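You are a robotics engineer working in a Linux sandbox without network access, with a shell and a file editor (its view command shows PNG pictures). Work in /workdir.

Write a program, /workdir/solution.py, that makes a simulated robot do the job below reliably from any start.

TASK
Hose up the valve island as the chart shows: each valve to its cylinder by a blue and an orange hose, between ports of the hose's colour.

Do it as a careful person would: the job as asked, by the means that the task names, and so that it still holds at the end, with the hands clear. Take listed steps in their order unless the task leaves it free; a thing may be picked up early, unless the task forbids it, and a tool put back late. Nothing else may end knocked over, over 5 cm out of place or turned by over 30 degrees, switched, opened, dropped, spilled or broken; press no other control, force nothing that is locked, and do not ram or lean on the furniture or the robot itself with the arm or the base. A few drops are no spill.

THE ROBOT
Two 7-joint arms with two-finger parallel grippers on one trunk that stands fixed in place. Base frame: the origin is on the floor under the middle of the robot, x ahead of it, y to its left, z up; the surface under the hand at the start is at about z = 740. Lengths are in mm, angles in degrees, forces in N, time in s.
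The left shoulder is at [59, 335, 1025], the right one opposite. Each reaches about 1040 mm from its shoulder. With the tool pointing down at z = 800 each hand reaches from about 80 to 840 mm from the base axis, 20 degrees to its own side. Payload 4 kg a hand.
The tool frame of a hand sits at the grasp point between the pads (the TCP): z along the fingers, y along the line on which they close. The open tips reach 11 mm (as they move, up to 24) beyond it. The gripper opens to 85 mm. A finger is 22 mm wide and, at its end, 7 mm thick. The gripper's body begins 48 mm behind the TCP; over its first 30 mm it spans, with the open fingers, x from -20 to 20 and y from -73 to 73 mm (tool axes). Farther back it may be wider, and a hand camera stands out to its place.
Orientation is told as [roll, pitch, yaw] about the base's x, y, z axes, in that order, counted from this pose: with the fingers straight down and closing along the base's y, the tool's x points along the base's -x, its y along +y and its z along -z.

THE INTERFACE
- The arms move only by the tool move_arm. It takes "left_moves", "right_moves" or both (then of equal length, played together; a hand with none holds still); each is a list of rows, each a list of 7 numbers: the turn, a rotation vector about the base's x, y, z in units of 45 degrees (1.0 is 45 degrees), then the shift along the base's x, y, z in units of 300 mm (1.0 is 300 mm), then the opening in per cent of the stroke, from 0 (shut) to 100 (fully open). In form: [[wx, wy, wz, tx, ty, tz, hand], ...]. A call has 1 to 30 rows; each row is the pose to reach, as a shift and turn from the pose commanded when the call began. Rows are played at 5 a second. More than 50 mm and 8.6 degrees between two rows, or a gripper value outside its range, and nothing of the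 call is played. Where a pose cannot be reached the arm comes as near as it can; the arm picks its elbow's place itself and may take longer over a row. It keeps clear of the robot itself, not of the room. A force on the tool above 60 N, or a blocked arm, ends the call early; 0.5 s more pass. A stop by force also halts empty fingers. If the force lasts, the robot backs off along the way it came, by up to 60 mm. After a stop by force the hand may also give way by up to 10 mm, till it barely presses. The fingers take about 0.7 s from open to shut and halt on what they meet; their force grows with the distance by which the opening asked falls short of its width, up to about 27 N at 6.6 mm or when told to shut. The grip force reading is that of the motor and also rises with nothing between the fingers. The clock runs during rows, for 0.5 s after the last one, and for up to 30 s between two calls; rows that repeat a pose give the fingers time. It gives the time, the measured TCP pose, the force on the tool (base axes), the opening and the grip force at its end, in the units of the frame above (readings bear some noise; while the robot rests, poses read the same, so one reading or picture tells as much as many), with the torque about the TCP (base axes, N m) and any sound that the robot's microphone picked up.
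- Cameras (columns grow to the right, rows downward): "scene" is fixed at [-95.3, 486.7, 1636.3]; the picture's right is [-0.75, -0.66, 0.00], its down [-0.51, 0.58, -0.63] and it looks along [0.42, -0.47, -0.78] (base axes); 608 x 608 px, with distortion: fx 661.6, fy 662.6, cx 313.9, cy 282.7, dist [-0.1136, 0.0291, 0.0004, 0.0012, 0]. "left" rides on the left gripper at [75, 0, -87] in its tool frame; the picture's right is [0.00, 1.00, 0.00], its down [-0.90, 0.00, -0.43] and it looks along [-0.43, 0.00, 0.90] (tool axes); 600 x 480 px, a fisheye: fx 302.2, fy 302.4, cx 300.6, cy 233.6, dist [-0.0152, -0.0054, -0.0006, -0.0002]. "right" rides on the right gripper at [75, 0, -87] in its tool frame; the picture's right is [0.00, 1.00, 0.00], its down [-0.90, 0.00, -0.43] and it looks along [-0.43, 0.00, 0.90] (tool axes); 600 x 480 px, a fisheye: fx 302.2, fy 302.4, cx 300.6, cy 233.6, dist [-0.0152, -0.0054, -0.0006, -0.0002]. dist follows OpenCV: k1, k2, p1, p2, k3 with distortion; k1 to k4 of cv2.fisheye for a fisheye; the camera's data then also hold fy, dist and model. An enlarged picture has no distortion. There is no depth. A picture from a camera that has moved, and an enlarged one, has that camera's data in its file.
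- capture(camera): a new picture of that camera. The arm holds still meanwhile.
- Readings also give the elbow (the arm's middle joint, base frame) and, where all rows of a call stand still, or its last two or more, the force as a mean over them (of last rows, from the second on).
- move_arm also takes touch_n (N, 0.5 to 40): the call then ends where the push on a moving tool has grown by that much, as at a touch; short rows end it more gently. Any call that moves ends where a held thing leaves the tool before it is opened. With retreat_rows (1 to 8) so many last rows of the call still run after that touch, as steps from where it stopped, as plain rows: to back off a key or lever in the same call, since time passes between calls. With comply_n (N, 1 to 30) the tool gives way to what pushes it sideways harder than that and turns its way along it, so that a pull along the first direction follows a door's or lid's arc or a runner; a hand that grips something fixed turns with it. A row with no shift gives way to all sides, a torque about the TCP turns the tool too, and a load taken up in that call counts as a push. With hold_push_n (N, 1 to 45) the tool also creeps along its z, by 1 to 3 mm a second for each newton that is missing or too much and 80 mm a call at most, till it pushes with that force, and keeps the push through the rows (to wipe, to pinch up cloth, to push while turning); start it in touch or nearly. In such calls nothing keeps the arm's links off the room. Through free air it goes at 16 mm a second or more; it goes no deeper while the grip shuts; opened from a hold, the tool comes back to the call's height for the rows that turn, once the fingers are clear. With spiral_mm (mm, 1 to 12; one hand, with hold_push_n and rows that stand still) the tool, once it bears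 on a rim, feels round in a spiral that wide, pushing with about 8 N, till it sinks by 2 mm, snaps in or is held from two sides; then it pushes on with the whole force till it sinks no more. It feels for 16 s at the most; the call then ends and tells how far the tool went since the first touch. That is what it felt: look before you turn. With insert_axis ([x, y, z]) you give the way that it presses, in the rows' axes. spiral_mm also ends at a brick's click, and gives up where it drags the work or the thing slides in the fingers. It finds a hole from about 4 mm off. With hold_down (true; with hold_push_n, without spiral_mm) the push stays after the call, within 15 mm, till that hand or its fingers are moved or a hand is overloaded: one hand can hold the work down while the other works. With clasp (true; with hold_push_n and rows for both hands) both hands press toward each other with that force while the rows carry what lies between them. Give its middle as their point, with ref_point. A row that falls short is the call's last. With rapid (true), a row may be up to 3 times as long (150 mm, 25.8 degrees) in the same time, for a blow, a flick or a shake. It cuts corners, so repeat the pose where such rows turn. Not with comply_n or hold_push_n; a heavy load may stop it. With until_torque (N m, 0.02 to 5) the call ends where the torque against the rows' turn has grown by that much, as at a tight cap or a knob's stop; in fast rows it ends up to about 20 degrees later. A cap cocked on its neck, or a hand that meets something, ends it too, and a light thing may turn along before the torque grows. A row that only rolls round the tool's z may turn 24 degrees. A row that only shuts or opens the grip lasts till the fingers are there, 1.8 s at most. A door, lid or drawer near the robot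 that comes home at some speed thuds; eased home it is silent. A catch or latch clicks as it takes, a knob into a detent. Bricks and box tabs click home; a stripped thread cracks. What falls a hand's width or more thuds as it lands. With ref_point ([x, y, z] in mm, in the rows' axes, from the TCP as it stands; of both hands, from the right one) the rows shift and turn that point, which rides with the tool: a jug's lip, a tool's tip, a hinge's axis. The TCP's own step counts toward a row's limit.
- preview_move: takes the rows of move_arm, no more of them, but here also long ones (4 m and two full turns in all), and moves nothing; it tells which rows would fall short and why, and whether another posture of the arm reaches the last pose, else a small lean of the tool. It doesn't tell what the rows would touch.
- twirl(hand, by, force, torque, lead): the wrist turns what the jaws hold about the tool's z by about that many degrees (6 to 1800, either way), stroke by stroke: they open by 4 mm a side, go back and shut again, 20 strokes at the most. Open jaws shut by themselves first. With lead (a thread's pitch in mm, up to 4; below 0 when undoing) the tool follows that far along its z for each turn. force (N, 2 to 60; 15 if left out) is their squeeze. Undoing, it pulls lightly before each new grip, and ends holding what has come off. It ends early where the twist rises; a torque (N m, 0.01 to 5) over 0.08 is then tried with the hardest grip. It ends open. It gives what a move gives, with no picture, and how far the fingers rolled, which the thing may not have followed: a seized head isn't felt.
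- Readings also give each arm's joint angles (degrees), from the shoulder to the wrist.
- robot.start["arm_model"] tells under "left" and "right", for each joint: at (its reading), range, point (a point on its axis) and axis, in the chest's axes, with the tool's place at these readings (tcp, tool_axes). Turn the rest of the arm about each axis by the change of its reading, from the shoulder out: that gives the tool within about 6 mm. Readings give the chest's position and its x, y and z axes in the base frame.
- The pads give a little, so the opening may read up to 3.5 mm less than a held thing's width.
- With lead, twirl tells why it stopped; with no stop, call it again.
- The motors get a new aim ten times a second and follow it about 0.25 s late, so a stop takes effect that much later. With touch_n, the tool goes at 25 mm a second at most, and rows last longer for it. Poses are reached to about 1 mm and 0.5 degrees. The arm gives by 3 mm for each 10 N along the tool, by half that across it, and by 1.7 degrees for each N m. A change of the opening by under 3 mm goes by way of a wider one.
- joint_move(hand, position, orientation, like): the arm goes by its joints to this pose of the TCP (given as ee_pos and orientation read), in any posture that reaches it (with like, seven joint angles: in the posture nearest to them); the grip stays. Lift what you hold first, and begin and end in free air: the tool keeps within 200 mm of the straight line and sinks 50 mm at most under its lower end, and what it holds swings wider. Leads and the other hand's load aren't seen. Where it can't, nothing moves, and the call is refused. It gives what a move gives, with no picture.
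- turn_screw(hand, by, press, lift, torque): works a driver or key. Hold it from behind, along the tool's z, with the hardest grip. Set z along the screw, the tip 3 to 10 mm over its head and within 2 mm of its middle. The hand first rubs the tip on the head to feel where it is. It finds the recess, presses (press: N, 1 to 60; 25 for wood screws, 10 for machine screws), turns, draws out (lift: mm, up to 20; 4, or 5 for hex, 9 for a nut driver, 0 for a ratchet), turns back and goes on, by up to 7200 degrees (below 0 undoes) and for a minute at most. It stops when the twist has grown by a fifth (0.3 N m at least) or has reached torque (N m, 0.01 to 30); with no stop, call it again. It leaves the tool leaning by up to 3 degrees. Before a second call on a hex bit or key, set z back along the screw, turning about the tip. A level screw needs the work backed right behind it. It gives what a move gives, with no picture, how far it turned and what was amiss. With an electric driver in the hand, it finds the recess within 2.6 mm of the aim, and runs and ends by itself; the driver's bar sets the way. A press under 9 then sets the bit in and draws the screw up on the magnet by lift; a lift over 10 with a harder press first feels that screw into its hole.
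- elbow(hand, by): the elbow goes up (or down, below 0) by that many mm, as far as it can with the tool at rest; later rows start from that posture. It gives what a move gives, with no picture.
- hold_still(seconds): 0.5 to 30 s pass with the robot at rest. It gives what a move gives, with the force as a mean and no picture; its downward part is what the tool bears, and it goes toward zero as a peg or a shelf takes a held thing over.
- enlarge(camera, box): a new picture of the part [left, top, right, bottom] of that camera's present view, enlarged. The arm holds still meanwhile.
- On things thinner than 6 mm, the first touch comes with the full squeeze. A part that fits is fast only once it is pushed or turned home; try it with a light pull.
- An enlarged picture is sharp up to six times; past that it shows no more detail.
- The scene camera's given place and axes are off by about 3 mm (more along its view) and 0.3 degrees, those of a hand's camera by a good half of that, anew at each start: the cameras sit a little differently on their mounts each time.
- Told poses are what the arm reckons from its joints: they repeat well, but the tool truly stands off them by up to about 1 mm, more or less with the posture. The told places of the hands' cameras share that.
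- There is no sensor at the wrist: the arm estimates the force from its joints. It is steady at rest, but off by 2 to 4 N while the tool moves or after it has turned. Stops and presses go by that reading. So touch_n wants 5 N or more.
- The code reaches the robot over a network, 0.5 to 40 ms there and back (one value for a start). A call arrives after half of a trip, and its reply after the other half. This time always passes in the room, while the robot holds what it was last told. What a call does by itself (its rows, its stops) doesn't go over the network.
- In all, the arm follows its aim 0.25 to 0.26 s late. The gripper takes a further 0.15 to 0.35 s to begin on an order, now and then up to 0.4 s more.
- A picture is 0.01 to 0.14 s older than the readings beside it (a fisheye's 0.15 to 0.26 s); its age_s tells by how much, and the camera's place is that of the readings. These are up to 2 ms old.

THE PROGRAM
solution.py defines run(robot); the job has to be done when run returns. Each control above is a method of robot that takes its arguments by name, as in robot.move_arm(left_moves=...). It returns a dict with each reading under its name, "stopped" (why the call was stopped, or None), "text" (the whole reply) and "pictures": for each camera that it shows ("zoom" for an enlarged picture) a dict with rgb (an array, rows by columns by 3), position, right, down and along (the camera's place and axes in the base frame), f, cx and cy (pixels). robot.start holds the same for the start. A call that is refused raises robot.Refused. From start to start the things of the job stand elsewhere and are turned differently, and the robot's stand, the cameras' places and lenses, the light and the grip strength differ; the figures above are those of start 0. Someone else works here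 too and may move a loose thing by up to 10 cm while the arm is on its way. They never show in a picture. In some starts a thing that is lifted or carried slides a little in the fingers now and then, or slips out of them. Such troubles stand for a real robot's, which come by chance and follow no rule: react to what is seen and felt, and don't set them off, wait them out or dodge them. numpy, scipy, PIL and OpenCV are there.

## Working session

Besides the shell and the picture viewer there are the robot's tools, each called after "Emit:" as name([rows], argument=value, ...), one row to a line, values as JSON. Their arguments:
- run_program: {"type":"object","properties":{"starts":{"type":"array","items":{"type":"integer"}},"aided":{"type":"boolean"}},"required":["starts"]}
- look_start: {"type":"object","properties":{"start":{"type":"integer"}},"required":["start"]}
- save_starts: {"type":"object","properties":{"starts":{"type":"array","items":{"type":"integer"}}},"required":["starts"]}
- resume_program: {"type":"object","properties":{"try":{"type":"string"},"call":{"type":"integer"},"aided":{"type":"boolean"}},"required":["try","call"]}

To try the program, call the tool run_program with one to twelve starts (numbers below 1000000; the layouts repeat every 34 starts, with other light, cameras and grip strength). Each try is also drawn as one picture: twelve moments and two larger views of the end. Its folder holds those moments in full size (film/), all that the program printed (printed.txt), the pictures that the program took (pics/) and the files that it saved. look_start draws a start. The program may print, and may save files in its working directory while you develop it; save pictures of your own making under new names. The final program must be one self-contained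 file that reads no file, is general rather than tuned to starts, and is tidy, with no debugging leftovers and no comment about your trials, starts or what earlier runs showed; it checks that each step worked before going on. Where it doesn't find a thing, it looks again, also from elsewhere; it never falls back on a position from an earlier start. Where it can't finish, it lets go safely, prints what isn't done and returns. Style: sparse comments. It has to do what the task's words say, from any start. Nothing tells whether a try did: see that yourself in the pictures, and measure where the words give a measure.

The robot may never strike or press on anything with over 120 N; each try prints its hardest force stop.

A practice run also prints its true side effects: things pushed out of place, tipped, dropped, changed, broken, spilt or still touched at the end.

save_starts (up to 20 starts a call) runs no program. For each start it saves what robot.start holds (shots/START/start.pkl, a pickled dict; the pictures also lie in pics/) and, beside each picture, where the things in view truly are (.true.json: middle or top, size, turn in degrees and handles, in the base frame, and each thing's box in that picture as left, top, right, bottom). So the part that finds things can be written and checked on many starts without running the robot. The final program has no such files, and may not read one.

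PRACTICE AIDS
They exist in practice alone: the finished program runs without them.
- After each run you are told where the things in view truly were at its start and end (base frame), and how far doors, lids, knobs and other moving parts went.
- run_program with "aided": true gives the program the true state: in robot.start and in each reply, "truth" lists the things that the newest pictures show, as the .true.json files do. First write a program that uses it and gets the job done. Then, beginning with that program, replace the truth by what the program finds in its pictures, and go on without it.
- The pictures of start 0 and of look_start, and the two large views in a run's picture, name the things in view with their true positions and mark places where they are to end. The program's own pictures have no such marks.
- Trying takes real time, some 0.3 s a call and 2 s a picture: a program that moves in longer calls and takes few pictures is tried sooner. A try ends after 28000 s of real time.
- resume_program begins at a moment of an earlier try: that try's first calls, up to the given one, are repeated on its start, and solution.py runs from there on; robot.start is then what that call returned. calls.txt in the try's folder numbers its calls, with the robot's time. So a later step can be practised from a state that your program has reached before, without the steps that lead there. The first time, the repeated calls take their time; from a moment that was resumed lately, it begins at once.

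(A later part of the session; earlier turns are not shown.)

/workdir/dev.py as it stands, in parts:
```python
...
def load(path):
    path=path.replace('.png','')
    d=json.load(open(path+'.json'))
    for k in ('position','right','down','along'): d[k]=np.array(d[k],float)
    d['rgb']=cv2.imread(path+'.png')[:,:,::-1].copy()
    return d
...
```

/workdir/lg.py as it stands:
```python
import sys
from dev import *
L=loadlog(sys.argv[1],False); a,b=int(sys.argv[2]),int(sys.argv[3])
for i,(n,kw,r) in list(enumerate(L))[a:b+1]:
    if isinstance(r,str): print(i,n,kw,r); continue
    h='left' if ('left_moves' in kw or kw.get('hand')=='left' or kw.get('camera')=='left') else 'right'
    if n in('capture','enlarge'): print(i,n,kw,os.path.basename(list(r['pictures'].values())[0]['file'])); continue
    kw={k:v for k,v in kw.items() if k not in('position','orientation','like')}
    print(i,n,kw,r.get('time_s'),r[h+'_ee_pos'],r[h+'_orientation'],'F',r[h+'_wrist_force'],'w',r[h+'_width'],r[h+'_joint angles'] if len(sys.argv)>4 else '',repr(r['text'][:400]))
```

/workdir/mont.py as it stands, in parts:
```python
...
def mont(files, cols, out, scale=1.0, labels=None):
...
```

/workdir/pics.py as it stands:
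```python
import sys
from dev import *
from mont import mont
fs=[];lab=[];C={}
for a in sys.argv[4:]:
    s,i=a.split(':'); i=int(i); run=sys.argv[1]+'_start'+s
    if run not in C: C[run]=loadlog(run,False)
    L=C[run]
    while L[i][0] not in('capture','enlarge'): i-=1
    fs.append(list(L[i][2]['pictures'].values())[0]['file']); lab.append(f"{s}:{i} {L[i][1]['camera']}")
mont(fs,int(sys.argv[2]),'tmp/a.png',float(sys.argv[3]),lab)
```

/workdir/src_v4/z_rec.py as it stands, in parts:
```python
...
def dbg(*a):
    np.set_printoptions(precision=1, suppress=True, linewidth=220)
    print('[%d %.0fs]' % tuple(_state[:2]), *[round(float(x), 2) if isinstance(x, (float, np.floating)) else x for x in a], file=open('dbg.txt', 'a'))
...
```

View /workdir/start0/pics/000_scene.png

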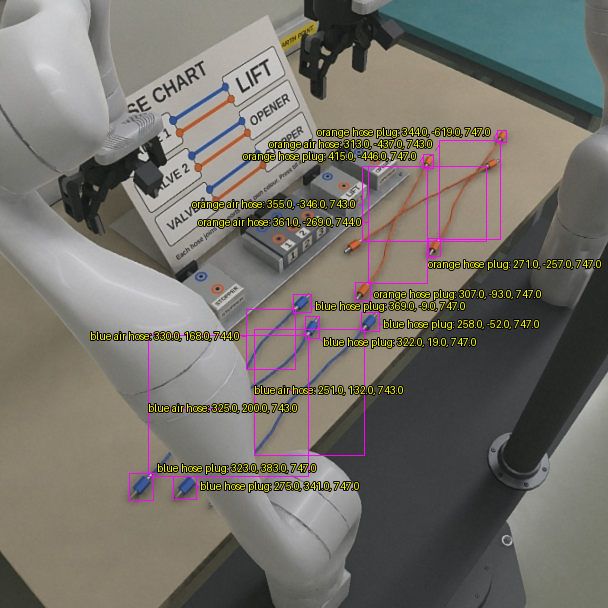

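```bash
cd /workdir && cat mont.py; python3 -c "
from mont import mont
import glob
fs=[sorted(glob.glob(f'runs/007_start{s}/pics/*right.png'))[-1] for s in (11,20,12)]+[sorted(glob.glob(f'runs/007_start{s}/pics/*left.png'))[-1] for s in (11,20,12)]
print(fs)
mont(fs,3,'tmp/a.png',1)
"
```

```text
import sys, cv2, numpy as np
def mont(files, cols, out, scale=1.0, labels=None):
    ims=[]
    for i,f in enumerate(files):
        im=cv2.imread(f) if isinstance(f,str) else f.copy()
        im=cv2.resize(im,None,fx=scale,fy=scale,interpolation=cv2.INTER_AREA if scale<1 else cv2.INTER_CUBIC)
        l=labels[i] if labels else (f if isinstance(f,str) else str(i))
        cv2.putText(im,str(l)[-36:],(4,16),0,0.5,(0,255,255),1)
        ims.append(im)
    h=max(i.shape[0] for i in ims); w=max(i.shape[1] for i in ims)
    rows=(len(ims)+cols-1)//cols
    M=np.zeros((rows*h,cols*w,3),np.uint8)
    for i,im in enumerate(ims): M[(i//cols)*h:(i//cols)*h+im.shape[0],(i%cols)*w:(i%cols)*w+im.shape[1]]=im
    cv2.imwrite(out,M)
if __name__=='__main__':
    mont(sys.argv[4:],int(sys.argv[2]),sys.argv[1],float(sys.argv[3]))
['runs/007_start11/pics/047_right.png', 'runs/007_start20/pics/048_right.png', 'runs/007_start12/pics/048_right.png', 'runs/007_start11/pics/014_left.png', 'runs/007_start20/pics/015_left.png', 'runs/007_start12/pics/015_left.png']
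```

View /workdir/tmp/a.png

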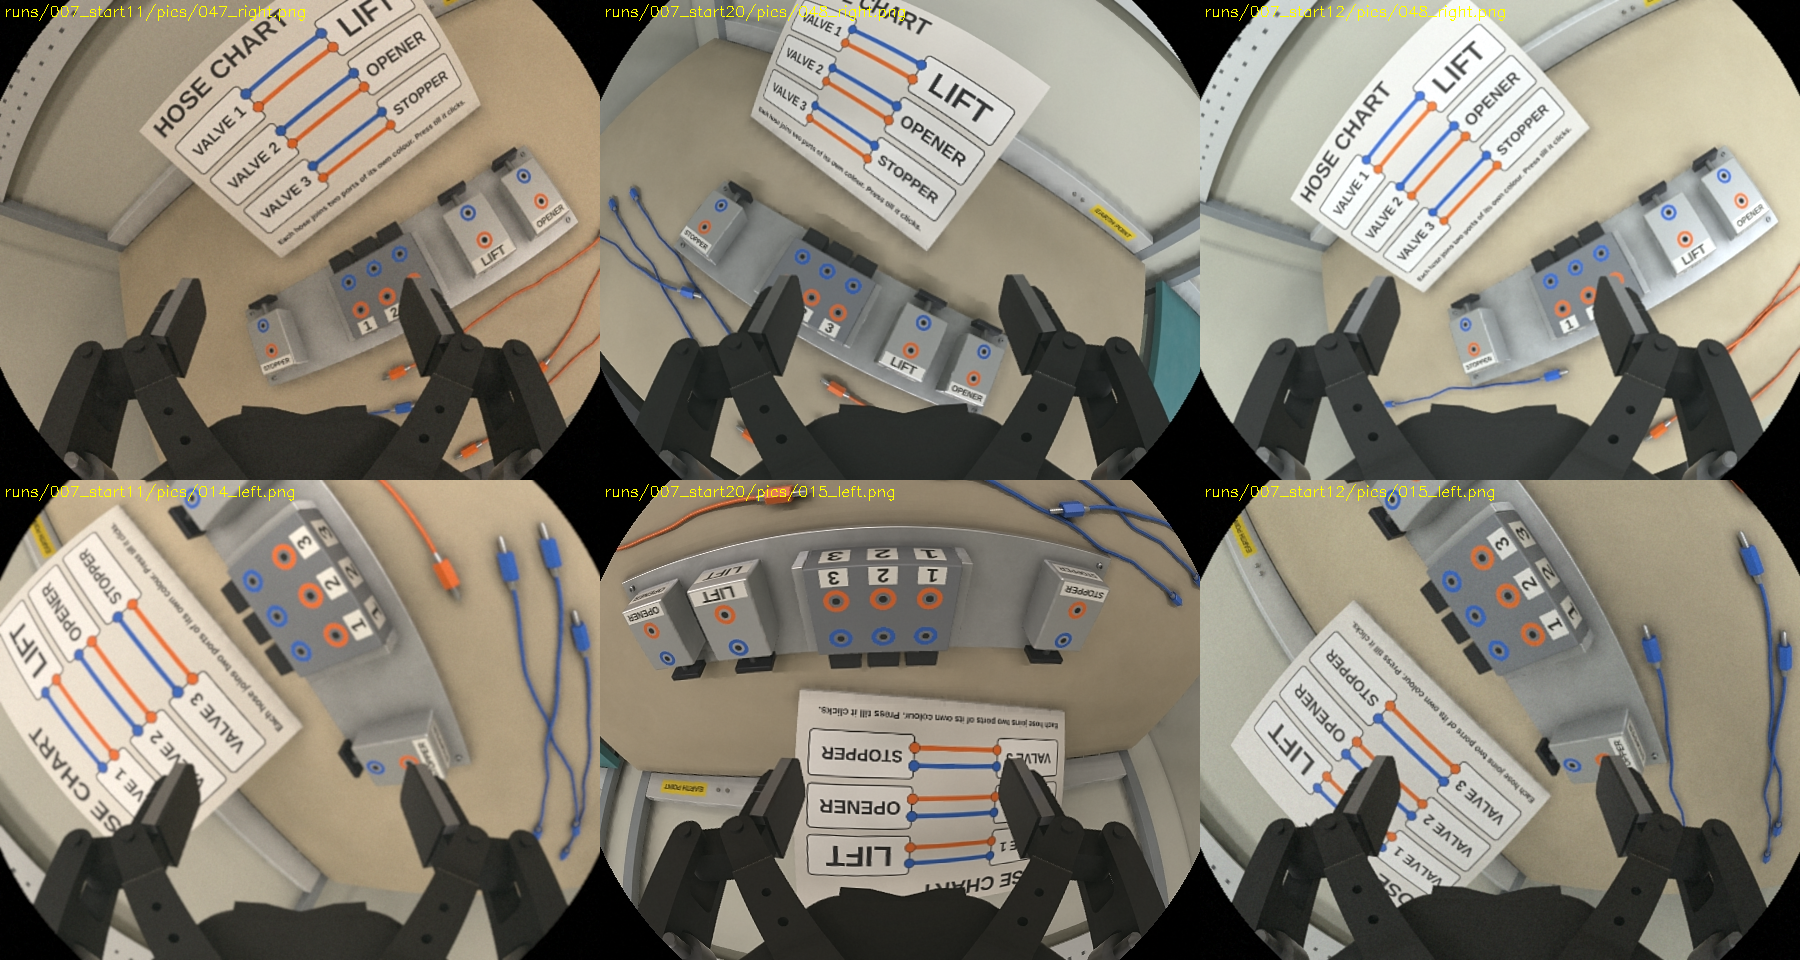

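```bash
cd /workdir && grep -n "START OVER" runs/018_start48/dbg.txt; grep -v "preview\|in hand\|landings" runs/018_start48/dbg.txt | cut -c1-170 | tail -120
```

```text
162:[509 1082s] START OVER
180:[572 1225s] START OVER
258:[911 1872s] START OVER
[473 1006s] bore down 13 [ -3.5  -2.4 -26.5] [-1.5  0.9 15. ] 8.7 
[475 1008s] thumb at [ -5.7  -1.2 -22.1]
[477 1009s]    obs not seated
[481 1018s] take out 2.9
[493 1043s]   cand [-207.8 -181.1  747. ] [-0.7 -0.7  0. ] True 302.0 262.03 0.6 1024.64 off 29.44 doubt 3.29
[493 1043s]   cand [-172.4 -120.1  747. ] [0.1 1.  0. ] True 233.95 498.41 0.45 747.08 off 49.33 doubt 3.49
[497 1049s]   cand [-207.7 -181.6  747. ] [-0.7 -0.7 -0. ] True 302.28 273.61 0.43 1022.36 off 29.52 doubt 3.3
[497 1049s]   cand [-172.1 -120.5  747. ] [0.1 1.  0. ] True 234.03 499.49 0.45 746.99 off 48.98 doubt 3.49
[501 1056s]   cand [-207.7 -181.6  747. ] [-0.7 -0.7 -0. ] True 302.28 273.61 0.43 1022.36 off 29.52 doubt 3.3
[501 1056s]   cand [-172.1 -120.5  747. ] [0.1 1.  0. ] True 234.03 499.49 0.45 746.99 off 48.98 doubt 3.49
[501 1056s]   cand [202.8 -27.9 789.5] [ 0.5  0.1 -0.9] False 213.25 265.43 0.73 1095.49 off 408.87 doubt 7.09
[501 1056s]   cand [ 187.7 -155.7  790.5] [ 0.6 -0.1 -0.8] False 269.75 277.22 0.69 1099.6 off 369.02 doubt 6.69
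[505 1071s]   cand [-207.7 -181.6  747. ] [-0.7 -0.7 -0. ] True 302.28 273.61 0.43 1022.36 off 29.52 doubt 3.3
[505 1071s]   cand [-172.1 -120.5  747. ] [0.1 1.  0. ] True 234.03 499.49 0.45 746.99 off 48.98 doubt 3.49
[505 1071s]   cand [202.8 -27.9 789.5] [ 0.5  0.1 -0.9] False 213.25 265.43 0.73 1095.49 off 408.87 doubt 7.09
[505 1071s]   cand [ 187.7 -155.7  790.5] [ 0.6 -0.1 -0.8] False 269.75 277.22 0.69 1099.6 off 369.02 doubt 6.69
[509 1082s]   cand [-207.7 -181.6  747. ] [-0.7 -0.7 -0. ] True 302.28 273.61 0.43 1022.36 off 29.52 doubt 3.3
[509 1082s]   cand [-172.1 -120.5  747. ] [0.1 1.  0. ] True 234.03 499.49 0.45 746.99 off 48.98 doubt 3.49
[509 1082s]   cand [202.8 -27.9 789.5] [ 0.5  0.1 -0.9] False 213.25 265.43 0.73 1095.49 off 408.87 doubt 7.09
[509 1082s]   cand [ 187.7 -155.7  790.5] [ 0.6 -0.1 -0.8] False 269.75 277.22 0.69 1099.6 off 369.02 doubt 6.69
[509 1082s] START OVER
[514 1103s] take out 15.6
[531 1138s]   cand [-238.5 -473.6  747. ] 1.41 12.02
[531 1138s]   cand [-170.5 -119.4  747. ] 1.41 7.5
[531 1138s]   cand [-256.  -302.3  747. ] 1.41 6.48
[531 1138s] LEAD left (4, 'orange') [-256.  -302.3  747. ] rest [-178.    57.5    0. ] room 66.66 back 179.86 6.48 0
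[537 1161s] close True [747.9 294.3  -0.6  -3.6] [0.1 1.2 0. ] [6.9 6.9 6.9]
[554 1202s] touch [0.3 0.4 6.2] [ 0.9 -2.4 -0.6] nd): the force on the tool changed 
[558 1206s] bore down 4 [ 0.5  0.  -4.6] [-0.7  2.   8.4] 15.6 snap
[560 1208s] seated at [12.6  0.1  1.1]
[564 1215s]    obs done
[568 1219s]   cand [-170.8 -119.3  747. ] [0.1 1.  0. ] True 172.11 337.0 -0.15 744.76 off 176.97 doubt 8.77
[568 1219s]   cand [-67.8 -69.5 747. ] [-0.4 -0.9  0. ] True 97.91 134.93 0.99 979.48 off 168.17 doubt 4.38
[572 1225s]   cand [-67.8 -69.5 747. ] [-0.4 -0.9  0. ] True 97.91 136.21 0.99 982.11 off 168.17 doubt 4.41
[572 1225s]   cand [-170.5 -120.4  747. ] [0.1 1.  0. ] True 171.64 339.36 -0.15 744.99 off 178.06 doubt 8.78
[572 1225s] START OVER
[577 1238s] take out 15.6
[590 1260s]   cand [-240.3 -473.7  747. ] 1.41 11.7
[590 1260s]   cand [-171.7 -119.6  747. ] 1.41 8.08
[590 1260s]   cand [-74.3 -64.  747. ] 1.41 None
[590 1260s] LEAD right (1, 'orange') [-171.7 -119.6  747. ] rest [-156.4 -177.1    0. ] room 42.44 back 154.86 8.08 0
[595 1280s] close True [745.7  84.8   2.    3.8] [ 0.6 -0.8  0. ] [6.9 6.9 6.9]
[611 1318s] touch [ 0.2 -1.1  5.4] [ 0.8 -2.9 -0.4] and): the force on the tool changed
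[615 1322s] bore down 4 [-0.3 -0.3 -5.6] [ 0.5 -0.1  9.2] 15.6 snap
[617 1324s] seated at [10.7 -1.   0.5]
[621 1331s]    obs done
[625 1335s]   cand [-73.5 -63.1 747. ] [-0.2 -1.  -0. ] True 125.07 190.52 1.0 856.66 off 140.93 doubt 8.41
[625 1335s]   cand [-135.8 -169.   747. ] [-0.8 -0.6 -0. ] True 247.6 12.07 1.0 855.24 off 22.15 doubt 0.46
[625 1335s]   cand [ -54.9 -145.3  762.4] [-0.9  0.5 -0.1] False 191.44 276.34 0.93 1072.71 off 106.33 doubt 8.06
[625 1335s] TRAIL left (4, 'orange') back 154.86 1.64 0
[631 1351s] close True [746.  217.8   2.2   2.5] [1.2 0.5 0. ] [7.1 7.1 7.1]
[643 1373s] touch [0.7 0.4 6.2] [-2.8 -0.5  0.1] nd): the force on the tool changed 
[649 1380s] bore down 6 [ 0.   0.  -4.7] [-1.9 -0.9 14.1] 15.6 snap
[651 1382s] seated at [12.5  0.3  0.6]
[655 1387s]    obs done
[664 1402s]   cand [-74.2 -63.2 747. ] 1.0 None
[664 1402s]   cand [ -61.8 -162.7  757. ] 9.0 None
[664 1402s] SHIFT right [ -61.8 -162.7  757. ] [-150. -150.    0.] 11.33
[669 1438s] close False [762.1  -9.5  55.5   8.7] [0.5 1.  5.1] [13.5 13.5 13.5 17.3 17.3 17.3]
[689 1469s]   cand [-86.  -57.6 747. ] 1.0 None
[689 1469s]   cand [ -66.3 -202.7  747. ] 1.0 None
[689 1469s] SHIFT right [-86.  -57.6 747. ] [-150.  -60.    0.] 0.97
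[694 1482s] close True [746.9  51.   -1.1   4.1] [-0.3  0.5  0. ] [4.4 4.4 4.4 5.  5.  5. ]
[714 1516s]   cand [-145.5  -61.5  747. ] 1.0 None
[714 1516s]   cand [ -69.8 -205.9  747. ] 1.0 None
[714 1516s] SHIFT right [-145.5  -61.5  747. ] [-190.  -60.    0.] 0.59
[719 1526s] close True [748.1 209.4  -0.4  -7.2] [-1.1 -0.7  0. ] [5.3 5.3 5.3 5.8 5.8 5.8]
[739 1558s]   cand [-184.5  -61.8  747. ] 1.0 None
[739 1558s]   cand [ -64.5 -214.8  747. ] 1.0 None
[739 1558s] SHIFT right [-184.5  -61.8  747. ] [-150.  -60.    0.] 0.4
[744 1566s] close True [749.2 201.3   0.7   1.7] [ 0.2 -0.8  0. ] [5.3 5.3 5.3 5.8 5.8 5.8]
[764 1598s]   cand [-150.2  -59.7  747. ] 1.0 None
[764 1598s]   cand [ -65. -214.  747.] 1.0 None
[764 1598s] SHIFT left [-150.2  -59.7  747. ] [-150.  -90.    0.] 4.05
[770 1612s] close True [746.2 200.3   2.   -5.7] [1.9 0.9 0. ] [5.1 5.1 5.1 5.6 5.6 5.6]
[791 1648s]   cand [-151.2  -90.1  747. ] 1.0 None
[791 1648s]   cand [ -66.2 -213.7  747. ] 1.0 None
[791 1648s] SHIFT right [-151.2  -90.1  747. ] [-150.  -60.    0.] 0.37
[796 1657s] close True [747.4 212.   -0.4  -3.9] [ 0.4 -0.5  0. ] [3.9 3.9 3.9 4.5 4.5 4.5]
[816 1689s]   cand [-150.9  -60.   747. ] 1.0 None
[816 1689s]   cand [ -66.6 -213.   747. ] 1.0 None
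[816 1689s] SHIFT right [-150.9  -60.   747. ] [-150.  -30.    0.] 9.99
[821 1707s] close True [746.8 199.9   2.1  -6. ] [1.5 0.5 0. ] [4.9 4.9 4.9 5.4 5.4 5.4]
[841 1740s]   cand [ -65.3 -212.2  747. ] 1.0 None
[841 1740s]   cand [-151.3  -30.2  747. ] 9.7 None
[841 1740s] SHIFT right [-151.3  -30.2  747. ] [-150.  -90.    0.] 0.52
[846 1749s] close True [748.7  12.4  -1.3  -1.4] [-0.2  0.5  0. ] [5.1 5.1 5.1 5.6 5.6 5.6]
[866 1781s]   cand [-150.4  -89.8  747. ] 1.0 3.71
[866 1781s] LEAD left (3, 'orange') [-150.4  -89.8  747. ] rest [-178.   159.6    0. ] room 176.94 back -155.14 3.71 0
[872 1802s] close True [745.3 218.5   2.7  -4.8] [1.3 0.9 0. ] [6.3 6.3 6.3]
[888 1844s] touch [1.3 0.5 6.3] [-1.7  0.   1.3] nd): the force on the tool changed 
[893 1850s] bore down 5 [-0.1  0.1 -5.7] [-1.1  0.1 14.4] 13.7 snap
[895 1852s] seated at [12.  -0.4  1.4]
[899 1859s]    obs done
[911 1872s]   cand [200.6 -32.1 796.7] [ 0.4 -0.4 -0.8] False 200.67 253.45 0.82 1093.57 off 424.36 doubt 7.24
[911 1872s] START OVER
[916 1885s] take out 13.7
[934 1922s]   cand [-58.6 -76.  747. ] 1.0 None
[934 1922s]   cand [-153.2  -89.   747. ] 1.0 10.01
[934 1922s] LEAD left (3, 'orange') [-153.2  -89.   747. ] rest [-178.   159.6    0. ] room 151.0 back 179.86 10.01 0
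[940 1935s] close True [749.2  27.5  19.2  -2.9] [2.  0.6 1.9] [8.7 8.7 8.7]
[956 1976s] touch [-0.2 -0.2 13.5] [-5.7 -2.1 -0.9] nd): the force on the tool changed 
[957 1982s] felt [-2.8 -0.8  5.4]  13.7
[961 1986s] bore down 4 [ 0.4 -0.6 -4.8] [-1.  -0.5  7.6] 13.7 snap
[963 1989s] seated at [11.6  0.3  3.2]
[967 1995s]    obs done
[971 1998s]   cand [-81.2  66.7 747. ] [-1.  -0.2  0. ] True 132.55 40.93 0.9 861.89 off 134.16 doubt 2.16
[971 1998s] SHIFT left [-81.2  66.7 747. ] [-178.   159.6    0. ] 2.04
[976 2006s] close True [750.   15.2  14.1  -2. ] [1.  1.2 1.4] [4.1 4.1 4.1 5.5 5.5 5.5]
[991 2034s]   cand [-155.7  134.8  747. ] [-0.4  0.9  0. ] True 232.62 34.87 0.41 834.5 off 33.38 doubt 1.03
[991 2034s] TRAIL right (0, 'orange') back 179.86 1.65 0
[997 2051s] close True [749.8 293.4   6.    2.3] [ 0.3 -0.7  0. ] [6. 6. 6.]
[1008 2074s] touch [-0.3  0.  10.2] [ 0.7 -1.1 -1.3] and): the force on the tool changed
[1009 2084s] felt [3.3 0.2 5.2]  15.6
[1015 2091s] bore down 6 [ 0.9 -1.  -1.7] [-2.7 -3.1 20.5] 15.6 
[1017 2093s] seated at [14.8 -1.2 -2. ]
[1029 2108s] bore down 9 [  6.4  -1.2 -11.2] [ 0.3 -2.  17.3] 10.8 snap
[1031 2110s] thumb at [ 6.7 -1.1 -1.7]
[1036 2118s]    obs done
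[1036 2118s] ALL DONE
```

```bash
cd /workdir && python3 - <<'E'
import json,glob,collections
C=collections.Counter()
for f in sorted(glob.glob('runs/01[2-8]_*/log.json')):
    L=json.load(open(f))
    for i,(n,kw,r) in enumerate(L):
        if isinstance(r,dict) and r.get('heard'):
            h=str(r['heard']); C[f[5:8],h[:60]]+=1
            if 'pop' in h and f[5:8]>='015': print(f,i,n,kw,h)
for k,v in sorted(C.items()): print(k,v)
E
```

```text
runs/015_start48/log.json 277 move_arm {'right_moves': 6} pop
runs/018_start48/log.json 515 move_arm {'right_moves': 6} pop
runs/018_start48/log.json 578 move_arm {'left_moves': 6} pop
runs/018_start48/log.json 917 move_arm {'left_moves': 6} pop
('013', 'snap') 10
('014', 'pop') 46
('014', 'snap') 110
('014', 'thud') 4
('015', 'pop') 1
('015', 'snap') 22
('015', 'thud') 1
('018', 'pop') 3
('018', 'snap') 147
('018', 'thud') 2
```

```bash
cd /workdir && python3 pics.py 018 4 0.75 48:477 48:493 48:564 48:568 48:664 48:689 48:714 48:739 48:899 48:903 48:967 48:971
```

```text
(no output)
```

View /workdir/tmp/a.png

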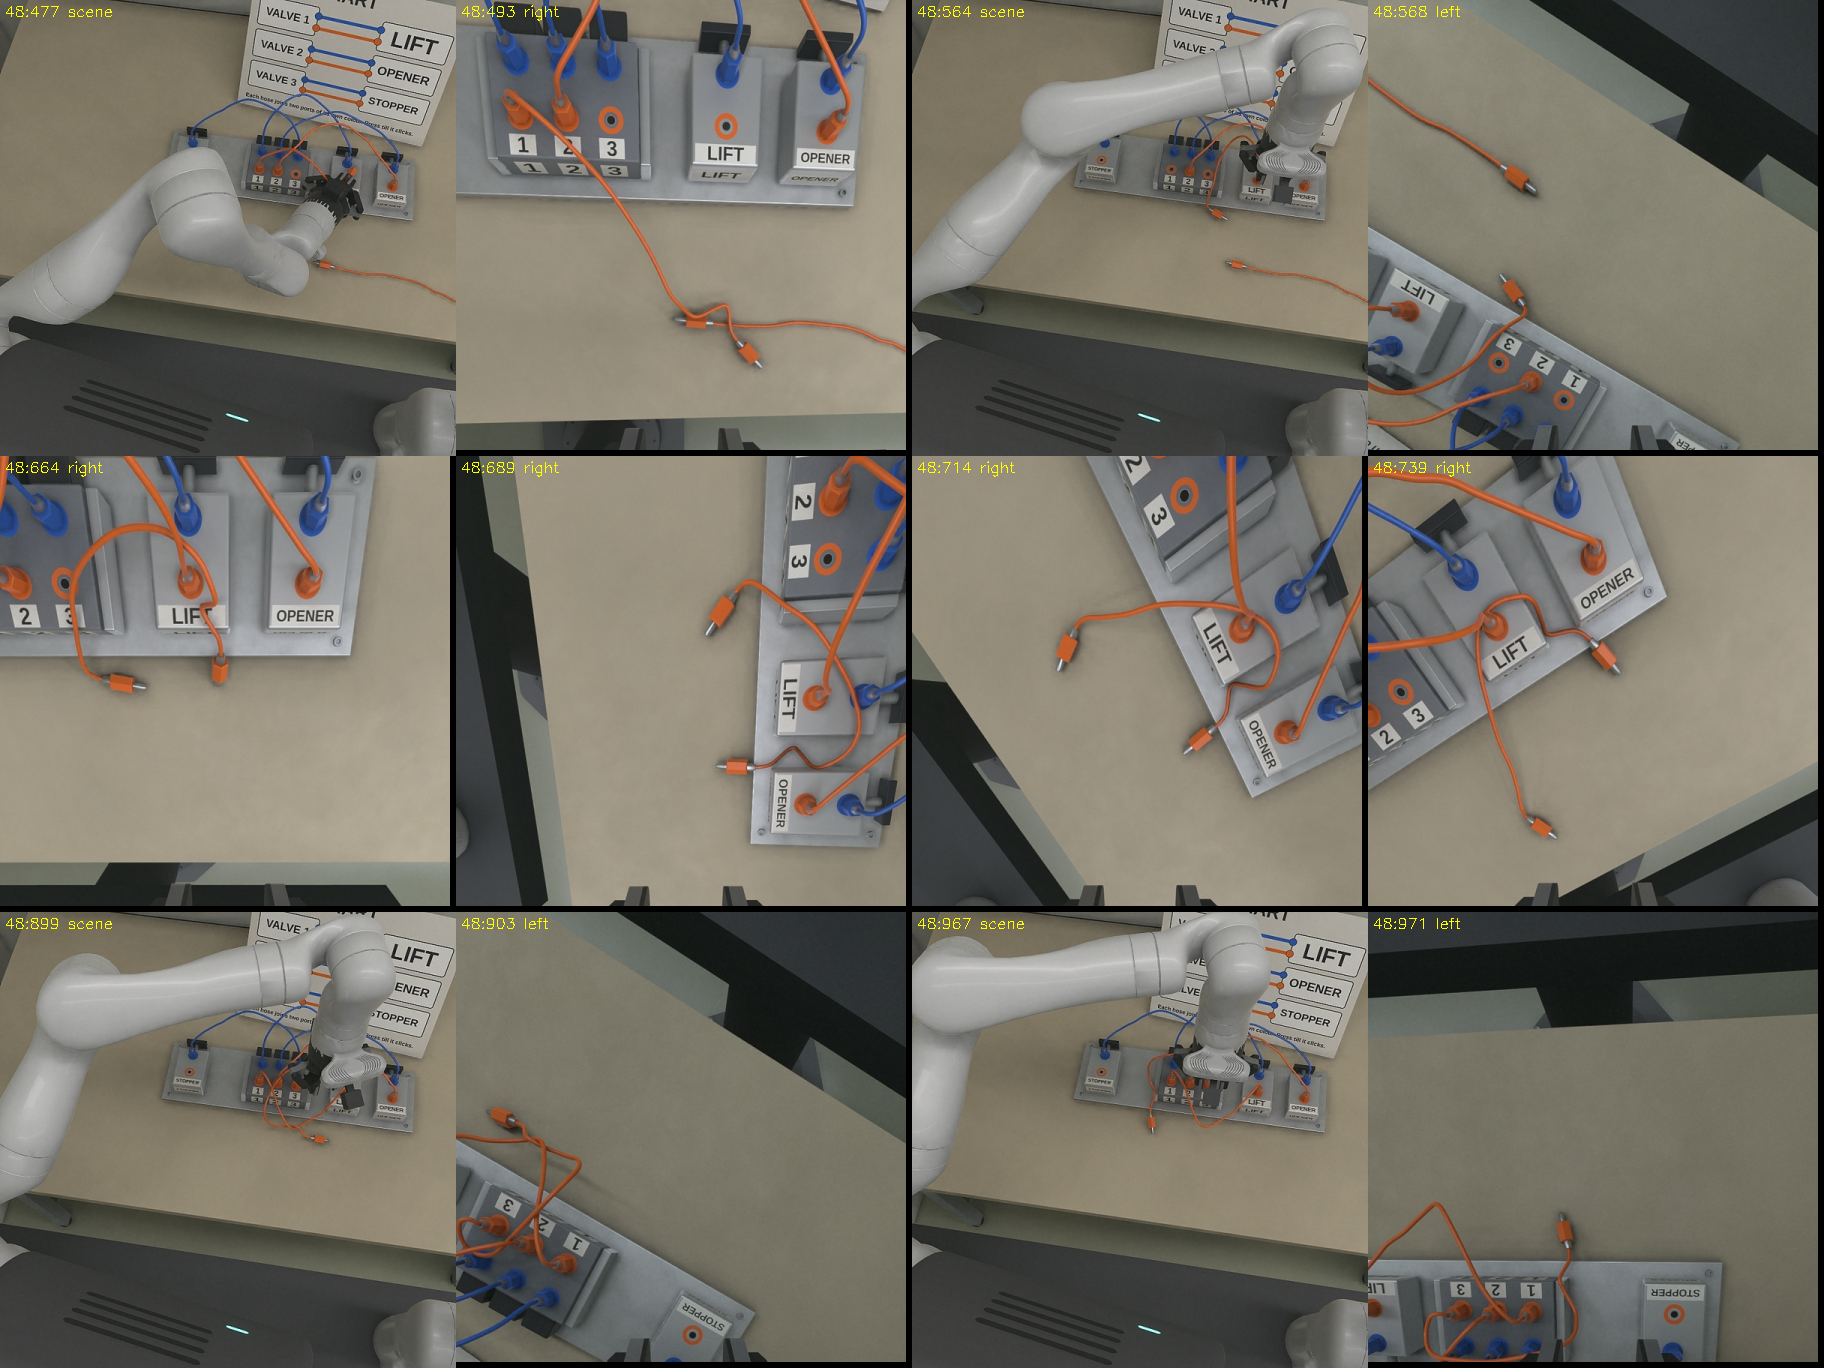

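```bash
cd /workdir && awk -F'[][ ]' '$2>=440 && $2<=482' runs/018_start48/dbg.txt | cut -c1-200; python3 pics.py 018 4 0.75 48:446 48:448 48:450 48:452 48:453 48:455 48:458 48:459; python3 lg.py 018_start48 444 476 | cut -c1-220
```

```text
[440 942s] in hand [-0.  -0.5 -1.5 -2.   0.3 16.6] 0.5 13.7
[444 954s] in hand [ 9.7 -0.2  4.1  2.1  0.6 15.2] 0.73 13.7
[446 958s] touch [ 0.8 -0.6 12.2] [-2.6  1.2  1.2] nd): the force on the tool changed 
[447 975s] felt [0.9 4.7 5.3]  13.7
[454 982s] bore down 7 [-3.4  0.7 -6.8] [-0.7  0.7 20.3] 13.7 
[456 985s] seated at [ 9.7 -5.6 -4.2]
[473 1006s] bore down 13 [ -3.5  -2.4 -26.5] [-1.5  0.9 15. ] 8.7 
[475 1008s] thumb at [ -5.7  -1.2 -22.1]
[477 1009s]    obs not seated
[481 1018s] take out 2.9
444 enlarge {'camera': 'left', 'box': [209, 156, 394, 341]} 490_zoom.png
445 move_arm {'left_moves': 5, 'touch_n': 12} 956.0 [500.8, -181.3, 827.2] [-0.1, -60.2, -25.1] F [1.8, 0.1, 0.1] w 13.7  "left joints allow a turn about the tool's z of: [230.0, -280.0]"
446 move_arm {'left_moves': 7, 'touch_n': 7} 957.5 [501.7, -182.3, 823.5] [-0.7, -59.9, -24.5] F [-0.8, 1.3, 1.3] w 13.7  "left joints allow a turn about the tool's z of: [230.0, -280.0]\nstopped in row 5 (left hand): th
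447 move_arm {'left_moves': 5, 'hold_push_n': 9, 'spiral_mm': 5, 'insert_axis': [0, 0, -1]} 974.7 [498.1, -185.6, 816.6] [-0.9, -60.6, -22.1] F [2.4, -1.5, 3.3] w 13.7  "left joints allow a turn about the tool's z of: [2
448 move_arm {'left_moves': 3} 975.8 [497.3, -185.7, 815.6] [0.1, -60.2, -24.1] F [-2.0, 0.5, 6.6] w 13.7  "left joints allow a turn about the tool's z of: [230.0, -280.0]"
449 move_arm {'left_moves': 3} 976.9 [495.3, -184.7, 812.2] [-0.3, -60.2, -24.5] F [-2.4, 0.8, 6.7] w 13.7  "left joints allow a turn about the tool's z of: [230.0, -280.0]"
450 move_arm {'left_moves': 3} 978.0 [494.7, -185.1, 810.1] [0.6, -60.1, -25.6] F [-2.7, 3.1, 7.9] w 13.7  "left joints allow a turn about the tool's z of: [230.0, -280.0]"
451 move_arm {'left_moves': 3} 979.1 [494.7, -185.0, 809.9] [-0.1, -60.3, -24.8] F [-2.3, 3.0, 10.7] w 13.7  "left joints allow a turn about the tool's z of: [230.0, -280.0]"
452 move_arm {'left_moves': 3} 980.3 [494.7, -185.0, 809.9] [-0.1, -60.4, -25.0] F [-1.4, 1.7, 13.1] w 13.7  "left joints allow a turn about the tool's z of: [230.0, -280.0]"
453 move_arm {'left_moves': 3} 981.4 [494.6, -184.9, 809.8] [-0.2, -60.8, -25.0] F [-0.4, 1.6, 16.5] w 13.7  "left joints allow a turn about the tool's z of: [230.0, -280.0]"
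454 move_arm {'left_moves': 3} 982.5 [494.7, -184.9, 809.8] [-0.5, -60.5, -24.9] F [1.1, 0.8, 20.4] w 13.7  "left joints allow a turn about the tool's z of: [230.0, -280.0]"
455 move_arm {'left_moves': 3} 983.7 [494.7, -184.9, 809.9] [-0.3, -60.5, -24.9] F [0.3, -1.0, 12.4] w 13.7  "left joints allow a turn about the tool's z of: [230.0, -280.0]"
456 move_arm {'left_moves': 3} 984.8 [494.6, -184.9, 809.9] [-0.2, -60.4, -25.0] F [1.1, -1.9, 3.6] w 13.7  "left joints allow a turn about the tool's z of: [230.0, -280.0]"
457 move_arm {'left_moves': 3} 986.9 [494.6, -184.9, 809.9] [-0.1, -60.4, -25.0] F [-0.1, -1.0, -2.2] w 27.2  "left joints allow a turn about the tool's z of: [230.0, -280.0]"
458 move_arm {'left_moves': 6} 988.6 [504.6, -183.4, 836.3] [0.1, -59.7, -25.2] F [0.9, -2.0, -2.5] w 27.2  "left joints allow a turn about the tool's z of: [230.0, -280.0]"
459 move_arm {'left_moves': 3} 990.2 [504.6, -183.4, 836.3] [0.1, -59.7, -25.2] F [0.9, -2.2, -2.6] w 8.7  "left joints allow a turn about the tool's z of: [230.0, -280.0]"
460 move_arm {'left_moves': 3} 991.3 [504.7, -184.2, 833.5] [0.1, -59.7, -25.2] F [1.6, -1.7, 0.4] w 8.7  "left joints allow a turn about the tool's z of: [230.0, -280.0]"
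461 move_arm {'left_moves': 3} 992.4 [503.8, -184.4, 830.7] [0.2, -59.7, -25.2] F [0.7, -0.5, -0.4] w 8.7  "left joints allow a turn about the tool's z of: [230.0, -280.0]"
462 move_arm {'left_moves': 3} 993.5 [503.5, -184.7, 827.0] [0.1, -59.7, -25.2] F [-0.2, 0.0, -0.8] w 8.7  "left joints allow a turn about the tool's z of: [230.0, -280.0]"
463 move_arm {'left_moves': 3} 994.7 [503.0, -185.1, 824.3] [-0.1, -60.4, -25.0] F [0.2, -0.6, -0.2] w 8.7  "left joints allow a turn about the tool's z of: [230.0, -280.0]"
464 move_arm {'left_moves': 3} 995.8 [503.3, -185.1, 821.5] [0.1, -59.7, -25.2] F [2.1, -1.7, -1.7] w 8.7  "left joints allow a turn about the tool's z of: [230.0, -280.0]"
465 move_arm {'left_moves': 3} 996.9 [503.3, -185.3, 818.3] [0.1, -59.7, -25.2] F [-0.6, 0.5, -0.9] w 8.7  "left joints allow a turn about the tool's z of: [230.0, -280.0]"
466 move_arm {'left_moves': 3} 998.0 [502.1, -184.8, 815.1] [-0.2, -60.4, -25.0] F [-0.9, -1.6, -0.9] w 8.7  "left joints allow a turn about the tool's z of: [230.0, -280.0]"
467 move_arm {'left_moves': 3} 999.1 [501.0, -186.0, 811.8] [-0.2, -60.4, -25.0] F [0.6, -1.4, -1.5] w 8.7  "left joints allow a turn about the tool's z of: [230.0, -280.0]"
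468 move_arm {'left_moves': 3} 1000.3 [501.4, -186.0, 810.2] [0.1, -59.9, -25.1] F [1.3, 1.1, 1.7] w 8.7  "left joints allow a turn about the tool's z of: [230.0, -280.0]"
469 move_arm {'left_moves': 3} 1001.4 [501.3, -186.0, 810.1] [0.0, -60.1, -25.1] F [-0.5, 2.5, 6.5] w 8.7  "left joints allow a turn about the tool's z of: [230.0, -280.0]"
470 move_arm {'left_moves': 3} 1002.5 [501.2, -185.8, 810.0] [-0.2, -60.5, -25.3] F [0.1, 3.8, 10.7] w 8.7  "left joints allow a turn about the tool's z of: [230.0, -280.0]"
471 move_arm {'left_moves': 3} 1003.6 [501.3, -185.9, 810.0] [-0.2, -60.3, -25.2] F [-0.5, 2.9, 11.3] w 8.7  "left joints allow a turn about the tool's z of: [230.0, -280.0]"
472 move_arm {'left_moves': 3} 1004.8 [501.2, -186.0, 810.0] [-0.2, -60.5, -24.6] F [0.3, 1.0, 15.1] w 8.7  "left joints allow a turn about the tool's z of: [230.0, -280.0]"
473 move_arm {'left_moves': 3} 1005.9 [501.1, -185.8, 809.8] [-0.3, -60.9, -24.9] F [-1.5, 1.0, 19.0] w 8.7  "left joints allow a turn about the tool's z of: [230.0, -280.0]"
474 move_arm {'left_moves': 3} 1007.0 [501.1, -185.8, 809.9] [-0.2, -60.8, -25.1] F [-0.3, 0.1, 10.0] w 8.7  "left joints allow a turn about the tool's z of: [230.0, -280.0]"
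475 move_arm {'left_moves': 3} 1008.1 [500.6, -185.4, 809.7] [-0.1, -60.7, -25.1] F [-1.0, 0.7, 0.2] w 8.7  "left joints allow a turn about the tool's z of: [230.0, -280.0]"
476 move_arm {'left_moves': 3} 1009.3 [501.5, -185.2, 816.0] [-0.2, -60.7, -25.1] F [-0.9, -0.7, -1.8] w 8.7  "left joints allow a turn about the tool's z of: [230.0, -280.0]"
```

View /workdir/tmp/a.png

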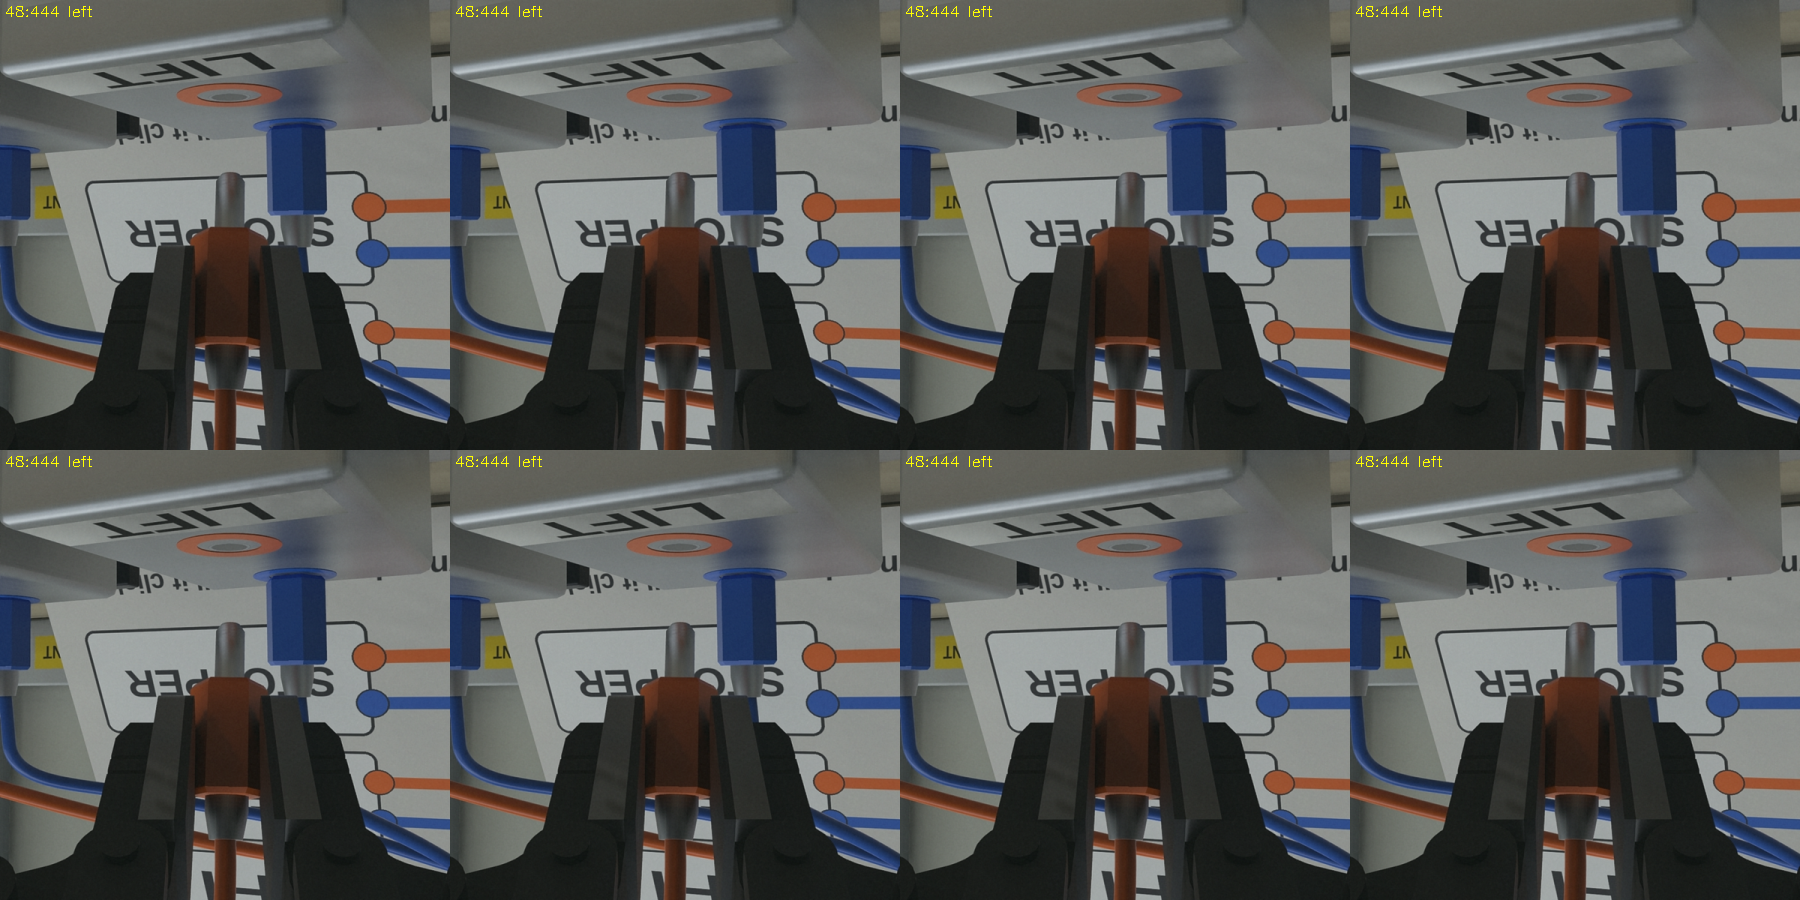

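```bash
cd /workdir && python3 - <<'E'
import glob,re,numpy as np
np.set_printoptions(precision=1,suppress=True,linewidth=200)
mis=[]
for f in sorted(glob.glob('runs/018_*/dbg.txt')):
    blk=[]
    for l in open(f):
        l=l.strip()
        if 'LEAD' in l or 'TRAIL' in l or 'SHIFT' in l: blk=[]
        if 'preview' not in l: blk.append(l)
        if 'in hand [' in l: mis.append(float(l.split(']')[-1].split()[0]))
        if 'obs' in l:
            t='\n'.join(blk)
            if 'felt' in t or 'thumb' in t or 'not seated' in t:
                print(f[14:16], 'OK ' if 'obs done' in t else 'BAD', ' | '.join(re.sub(r'\[\d+ \d+s\] ','',x).replace('nd): the force on the tool changed','').replace('  ',' ')[:62] for x in blk if re.search('in hand|felt|seated at|thumb at',x)))
mis=np.array(mis); print(len(mis),(mis>0.3).sum(),np.percentile(mis,[10,50,90,97]))
E
```

```text
34 OK  in hand [ 0.6 -0.5 1.5 -0.2 -0.2 15.4] 0.17 15.7 | in hand [ 0.5 -0.6 1. -0.2 -1. 15.3] 0.24 15.7 | felt [-1.2 -1.1 -0.5] 14.3 | seated at [10.7 0.4 2. ]
34 OK  in hand [ 0.8 -0.3 2.3 0.9 -1.1 15.4] 0.13 15.7 | in hand [ 0.7 -0.2 2.  1. -2.3 15.7] 0.29 15.7 | felt [ 2.1 -0.2 4.3] 15.7 | seated at [12.2 0.3 -1.5]
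35 OK  in hand [ 0.7 -0.5 4.8 1.8 2. 15. ] 0.2 15.6 | in hand [ 0.6 -1.3 4.6 -0.3 4.1 14.8] 0.35 15.2 | felt [ 0.9 -0.5 0.4] 13.7 | seated at [11.1 -0.3 1.9]
38 OK  in hand [ 0.4 -0.1 1.9 1.7 -1.4 15.4] 0.19 15.5 | in hand [ 0.2 0.2 1.3 1.6 -2. 16.1] 0.31 15.5 | felt [2.5 0.8 0.3] 13.6 | seated at [10.6 0.3 -1.8]
38 OK  in hand [-0.1 -0.3 1.9 0.2 -0.1 15.4] 0.21 15.5 | in hand [-0.2 -0.3 1.6 -0.1 -0.6 15.3] 0.22 15.5 | felt [ 1.1 1. -0.6] snap 15.5 | seated at [11.1 0.1 -0.3]
38 OK  in hand [ 0.2 -0.3 1.1 0.4 -0.5 15.4] 0.25 15.5 | in hand [ 0.1 -0.4 0.9 -0. -0.8 15.4] 0.23 15.5 | felt [ 1. -1.7 1.2] 15.5 | seated at [10.7 0.4 -0.2]
40 OK  in hand [ 0.6 -0.7 1.5 -0.1 1.1 15.9] 0.26 15.6 | in hand [ 0.4 -0.9 2.9 -0.7 1.6 16.1] 0.39 15.6 | felt [ 1. -0.5 4.7] 15.2 | seated at [10. -0.4 -0.1] | thumb at [ 0.1 -1.7 0.3]
40 BAD in hand [-0.2 -0.2 1.6 0. -0.8 15.3] 0.26 15.6 | in hand [-0.6 -0.3 -2.6 -3.4 -0.4 16.4] 0.49 13.7 | felt [-8.2 -0.7 8. ] 13.7 | in hand [-2. -0.4 -4.4 -3.6 -0.2 17. ] 0.48 13.7 | felt [-8.5 -0.8 9.5] 13.7
40 OK  in hand [ 0.4 -0.5 1.  0.4 0.2 15.2] 0.22 15.6 | in hand [ 0.5 0.  2.3 -5.3 1.7 15.7] 0.47 13.7 | felt [-3.3 0.9 7.4] 13.7 | seated at [16.3 -0.9 3. ] | thumb at [ 0.4 -0.  0.7]
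45 BAD in hand [ 0.7 -0.2 1.4 1.1 2.5 15.4] 0.17 15.6 | in hand [ 0.6 -0.3 0.9 0.9 1.3 15.2] 0.22 15.6 | seated at [13.5 0.2 3.5] | thumb at [ 9.5 -0.1 -0.2]
47 OK  in hand [-0.4 -0.6 4.3 0.  0.1 15. ] 0.27 15.6 | in hand [-0.5 -0.5 4.1 0.6 2. 14.9] 0.27 15.6 | felt [ 3.8 -1.  6.3] 15.6 | seated at [10.4 0. -0.5]
47 OK  in hand [ 0. -0.4 4.  0.8 0.7 16.3] 0.54 14.0 | in hand [-0.1 -0.3 5.6 -0.9 -0.6 15.9] 0.53 14.0 | felt [ 3. -0.1 4.9] 13.6 | seated at [15.9 0.4 -2.5] | thumb at [1.2 0.3 0.3]
48 OK  in hand [ 0.1 -0.4 2.3 -0.1 -1.3 15.3] 0.2 15.6 | in hand [-0.3 -0.  3.3 -0.4 -2.1 15.2] 0.54 13.7 | felt [-1.8 -1.2 5.6] 13.7 | seated at [11.2 0.5 2.1]
48 OK  in hand [ 0.3 -0.4 1.7 -0.8 -1.4 15.4] 0.28 15.6 | in hand [-0.4 -0.7 1.9 -0.5 -1.8 16.3] 0.51 13.7 | felt [-3. -0.9 6. ] 13.7 | seated at [12.2 0.2 3.2]
48 OK  in hand [ 0.5 -0.5 4.  0.5 0.3 15.2] 0.29 15.6 | in hand [ 0.4 -0.4 5.2 -1.1 -1.1 14.9] 0.35 15.6 | felt [ 3.2 -0.4 5.1] 15.6 | seated at [12.7 -0.8 -1.1] | thumb at [-2.2 -1.1 -0.4]
48 BAD in hand [-0. -0.5 -1.5 -2.  0.3 16.6] 0.5 13.7 | in hand [ 9.7 -0.2 4.1 2.1 0.6 15.2] 0.73 13.7 | felt [0.9 4.7 5.3] 13.7 | seated at [ 9.7 -5.6 -4.2] | thumb at [ -5.7 -1.2 -22.1]
48 OK  in hand [-0.5 -0.3 3. -2.2 -2.6 16.9] 0.41 15.6 | in hand [ 12.  -2.7 -5.7 -27.8  4.2 11.6] 0.91 13.7 | felt [-2.8 -0.8 5.4] 13.7 | seated at [11.6 0.3 3.2]
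48 OK  in hand [-0.6 -0.6 2. -1.8 0. 16.2] 0.42 15.6 | in hand [-0.4 -1.3 5.4 4.7 0.4 15.5] 0.49 15.6 | felt [3.3 0.2 5.2] 15.6 | seated at [14.8 -1.2 -2. ] | thumb at [ 6.7 -1.1 -1.7]
49 OK  in hand [ 0.2 -0.5 4.9 0.2 1.3 15.1] 0.27 15.6 | in hand [ 0.1 -0.5 4.6 0.  1. 14.8] 0.4 15.6 | felt [3.2 0.2 5.9] 15.6 | seated at [11. -0.4 -0.3]
50 OK  in hand [ 0.8 -0.2 2.  1. -2.2 16.3] 0.32 15.5 | in hand [ 0.8 -0.5 1.5 1. -1.8 15.3] 0.17 15.5 | felt [ 1.7 -1.7 -1.6] 14.8 | seated at [ 9.4 0.5 -1.1]
51 OK  in hand [ 0.8 -0.5 3.6 -0.1 0.3 15.2] 0.2 15.6 | in hand [ 0.7 -0.4 3.1 0.8 2.2 14.9] 0.34 15.6 | felt [-1.5 -1.9 5.7] 15.6 | seated at [12.5 0.2 2.1]
51 OK  in hand [ 0.4 -0.3 3.  0.9 -1. 15.9] 0.4 15.6 | in hand [ 0.2 0.3 0.4 0.7 1.2 15.4] 0.29 15.1 | felt [-2.2 -0.  5.9] 13.7 | seated at [15.1 1.  2.6] | thumb at [-0.  1.7 0.2]
51 OK  in hand [ 0.3 -0.5 1.2 0.2 0.9 15.3] 0.19 15.6 | in hand [-0.4 -0.2 0. -0.2 -3.2 16.3] 0.35 15.6 | felt [-2.9 -1.1 6.7] 15.6 | seated at [17.3 1.2 2.4] | thumb at [-2.8 1.4 -0.1]
51 OK  in hand [-0.5 -0.5 0.4 -0.7 -3.4 15.4] 0.21 15.6 | in hand [-1.2 -1.  0.9 4.6 2.5 16.6] 0.36 15.1 | felt [-0.8 -1.4 4.4] 13.7 | seated at [10.2 0.6 0.2]
304 87 [0.1 0.2 0.4 0.5]
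```

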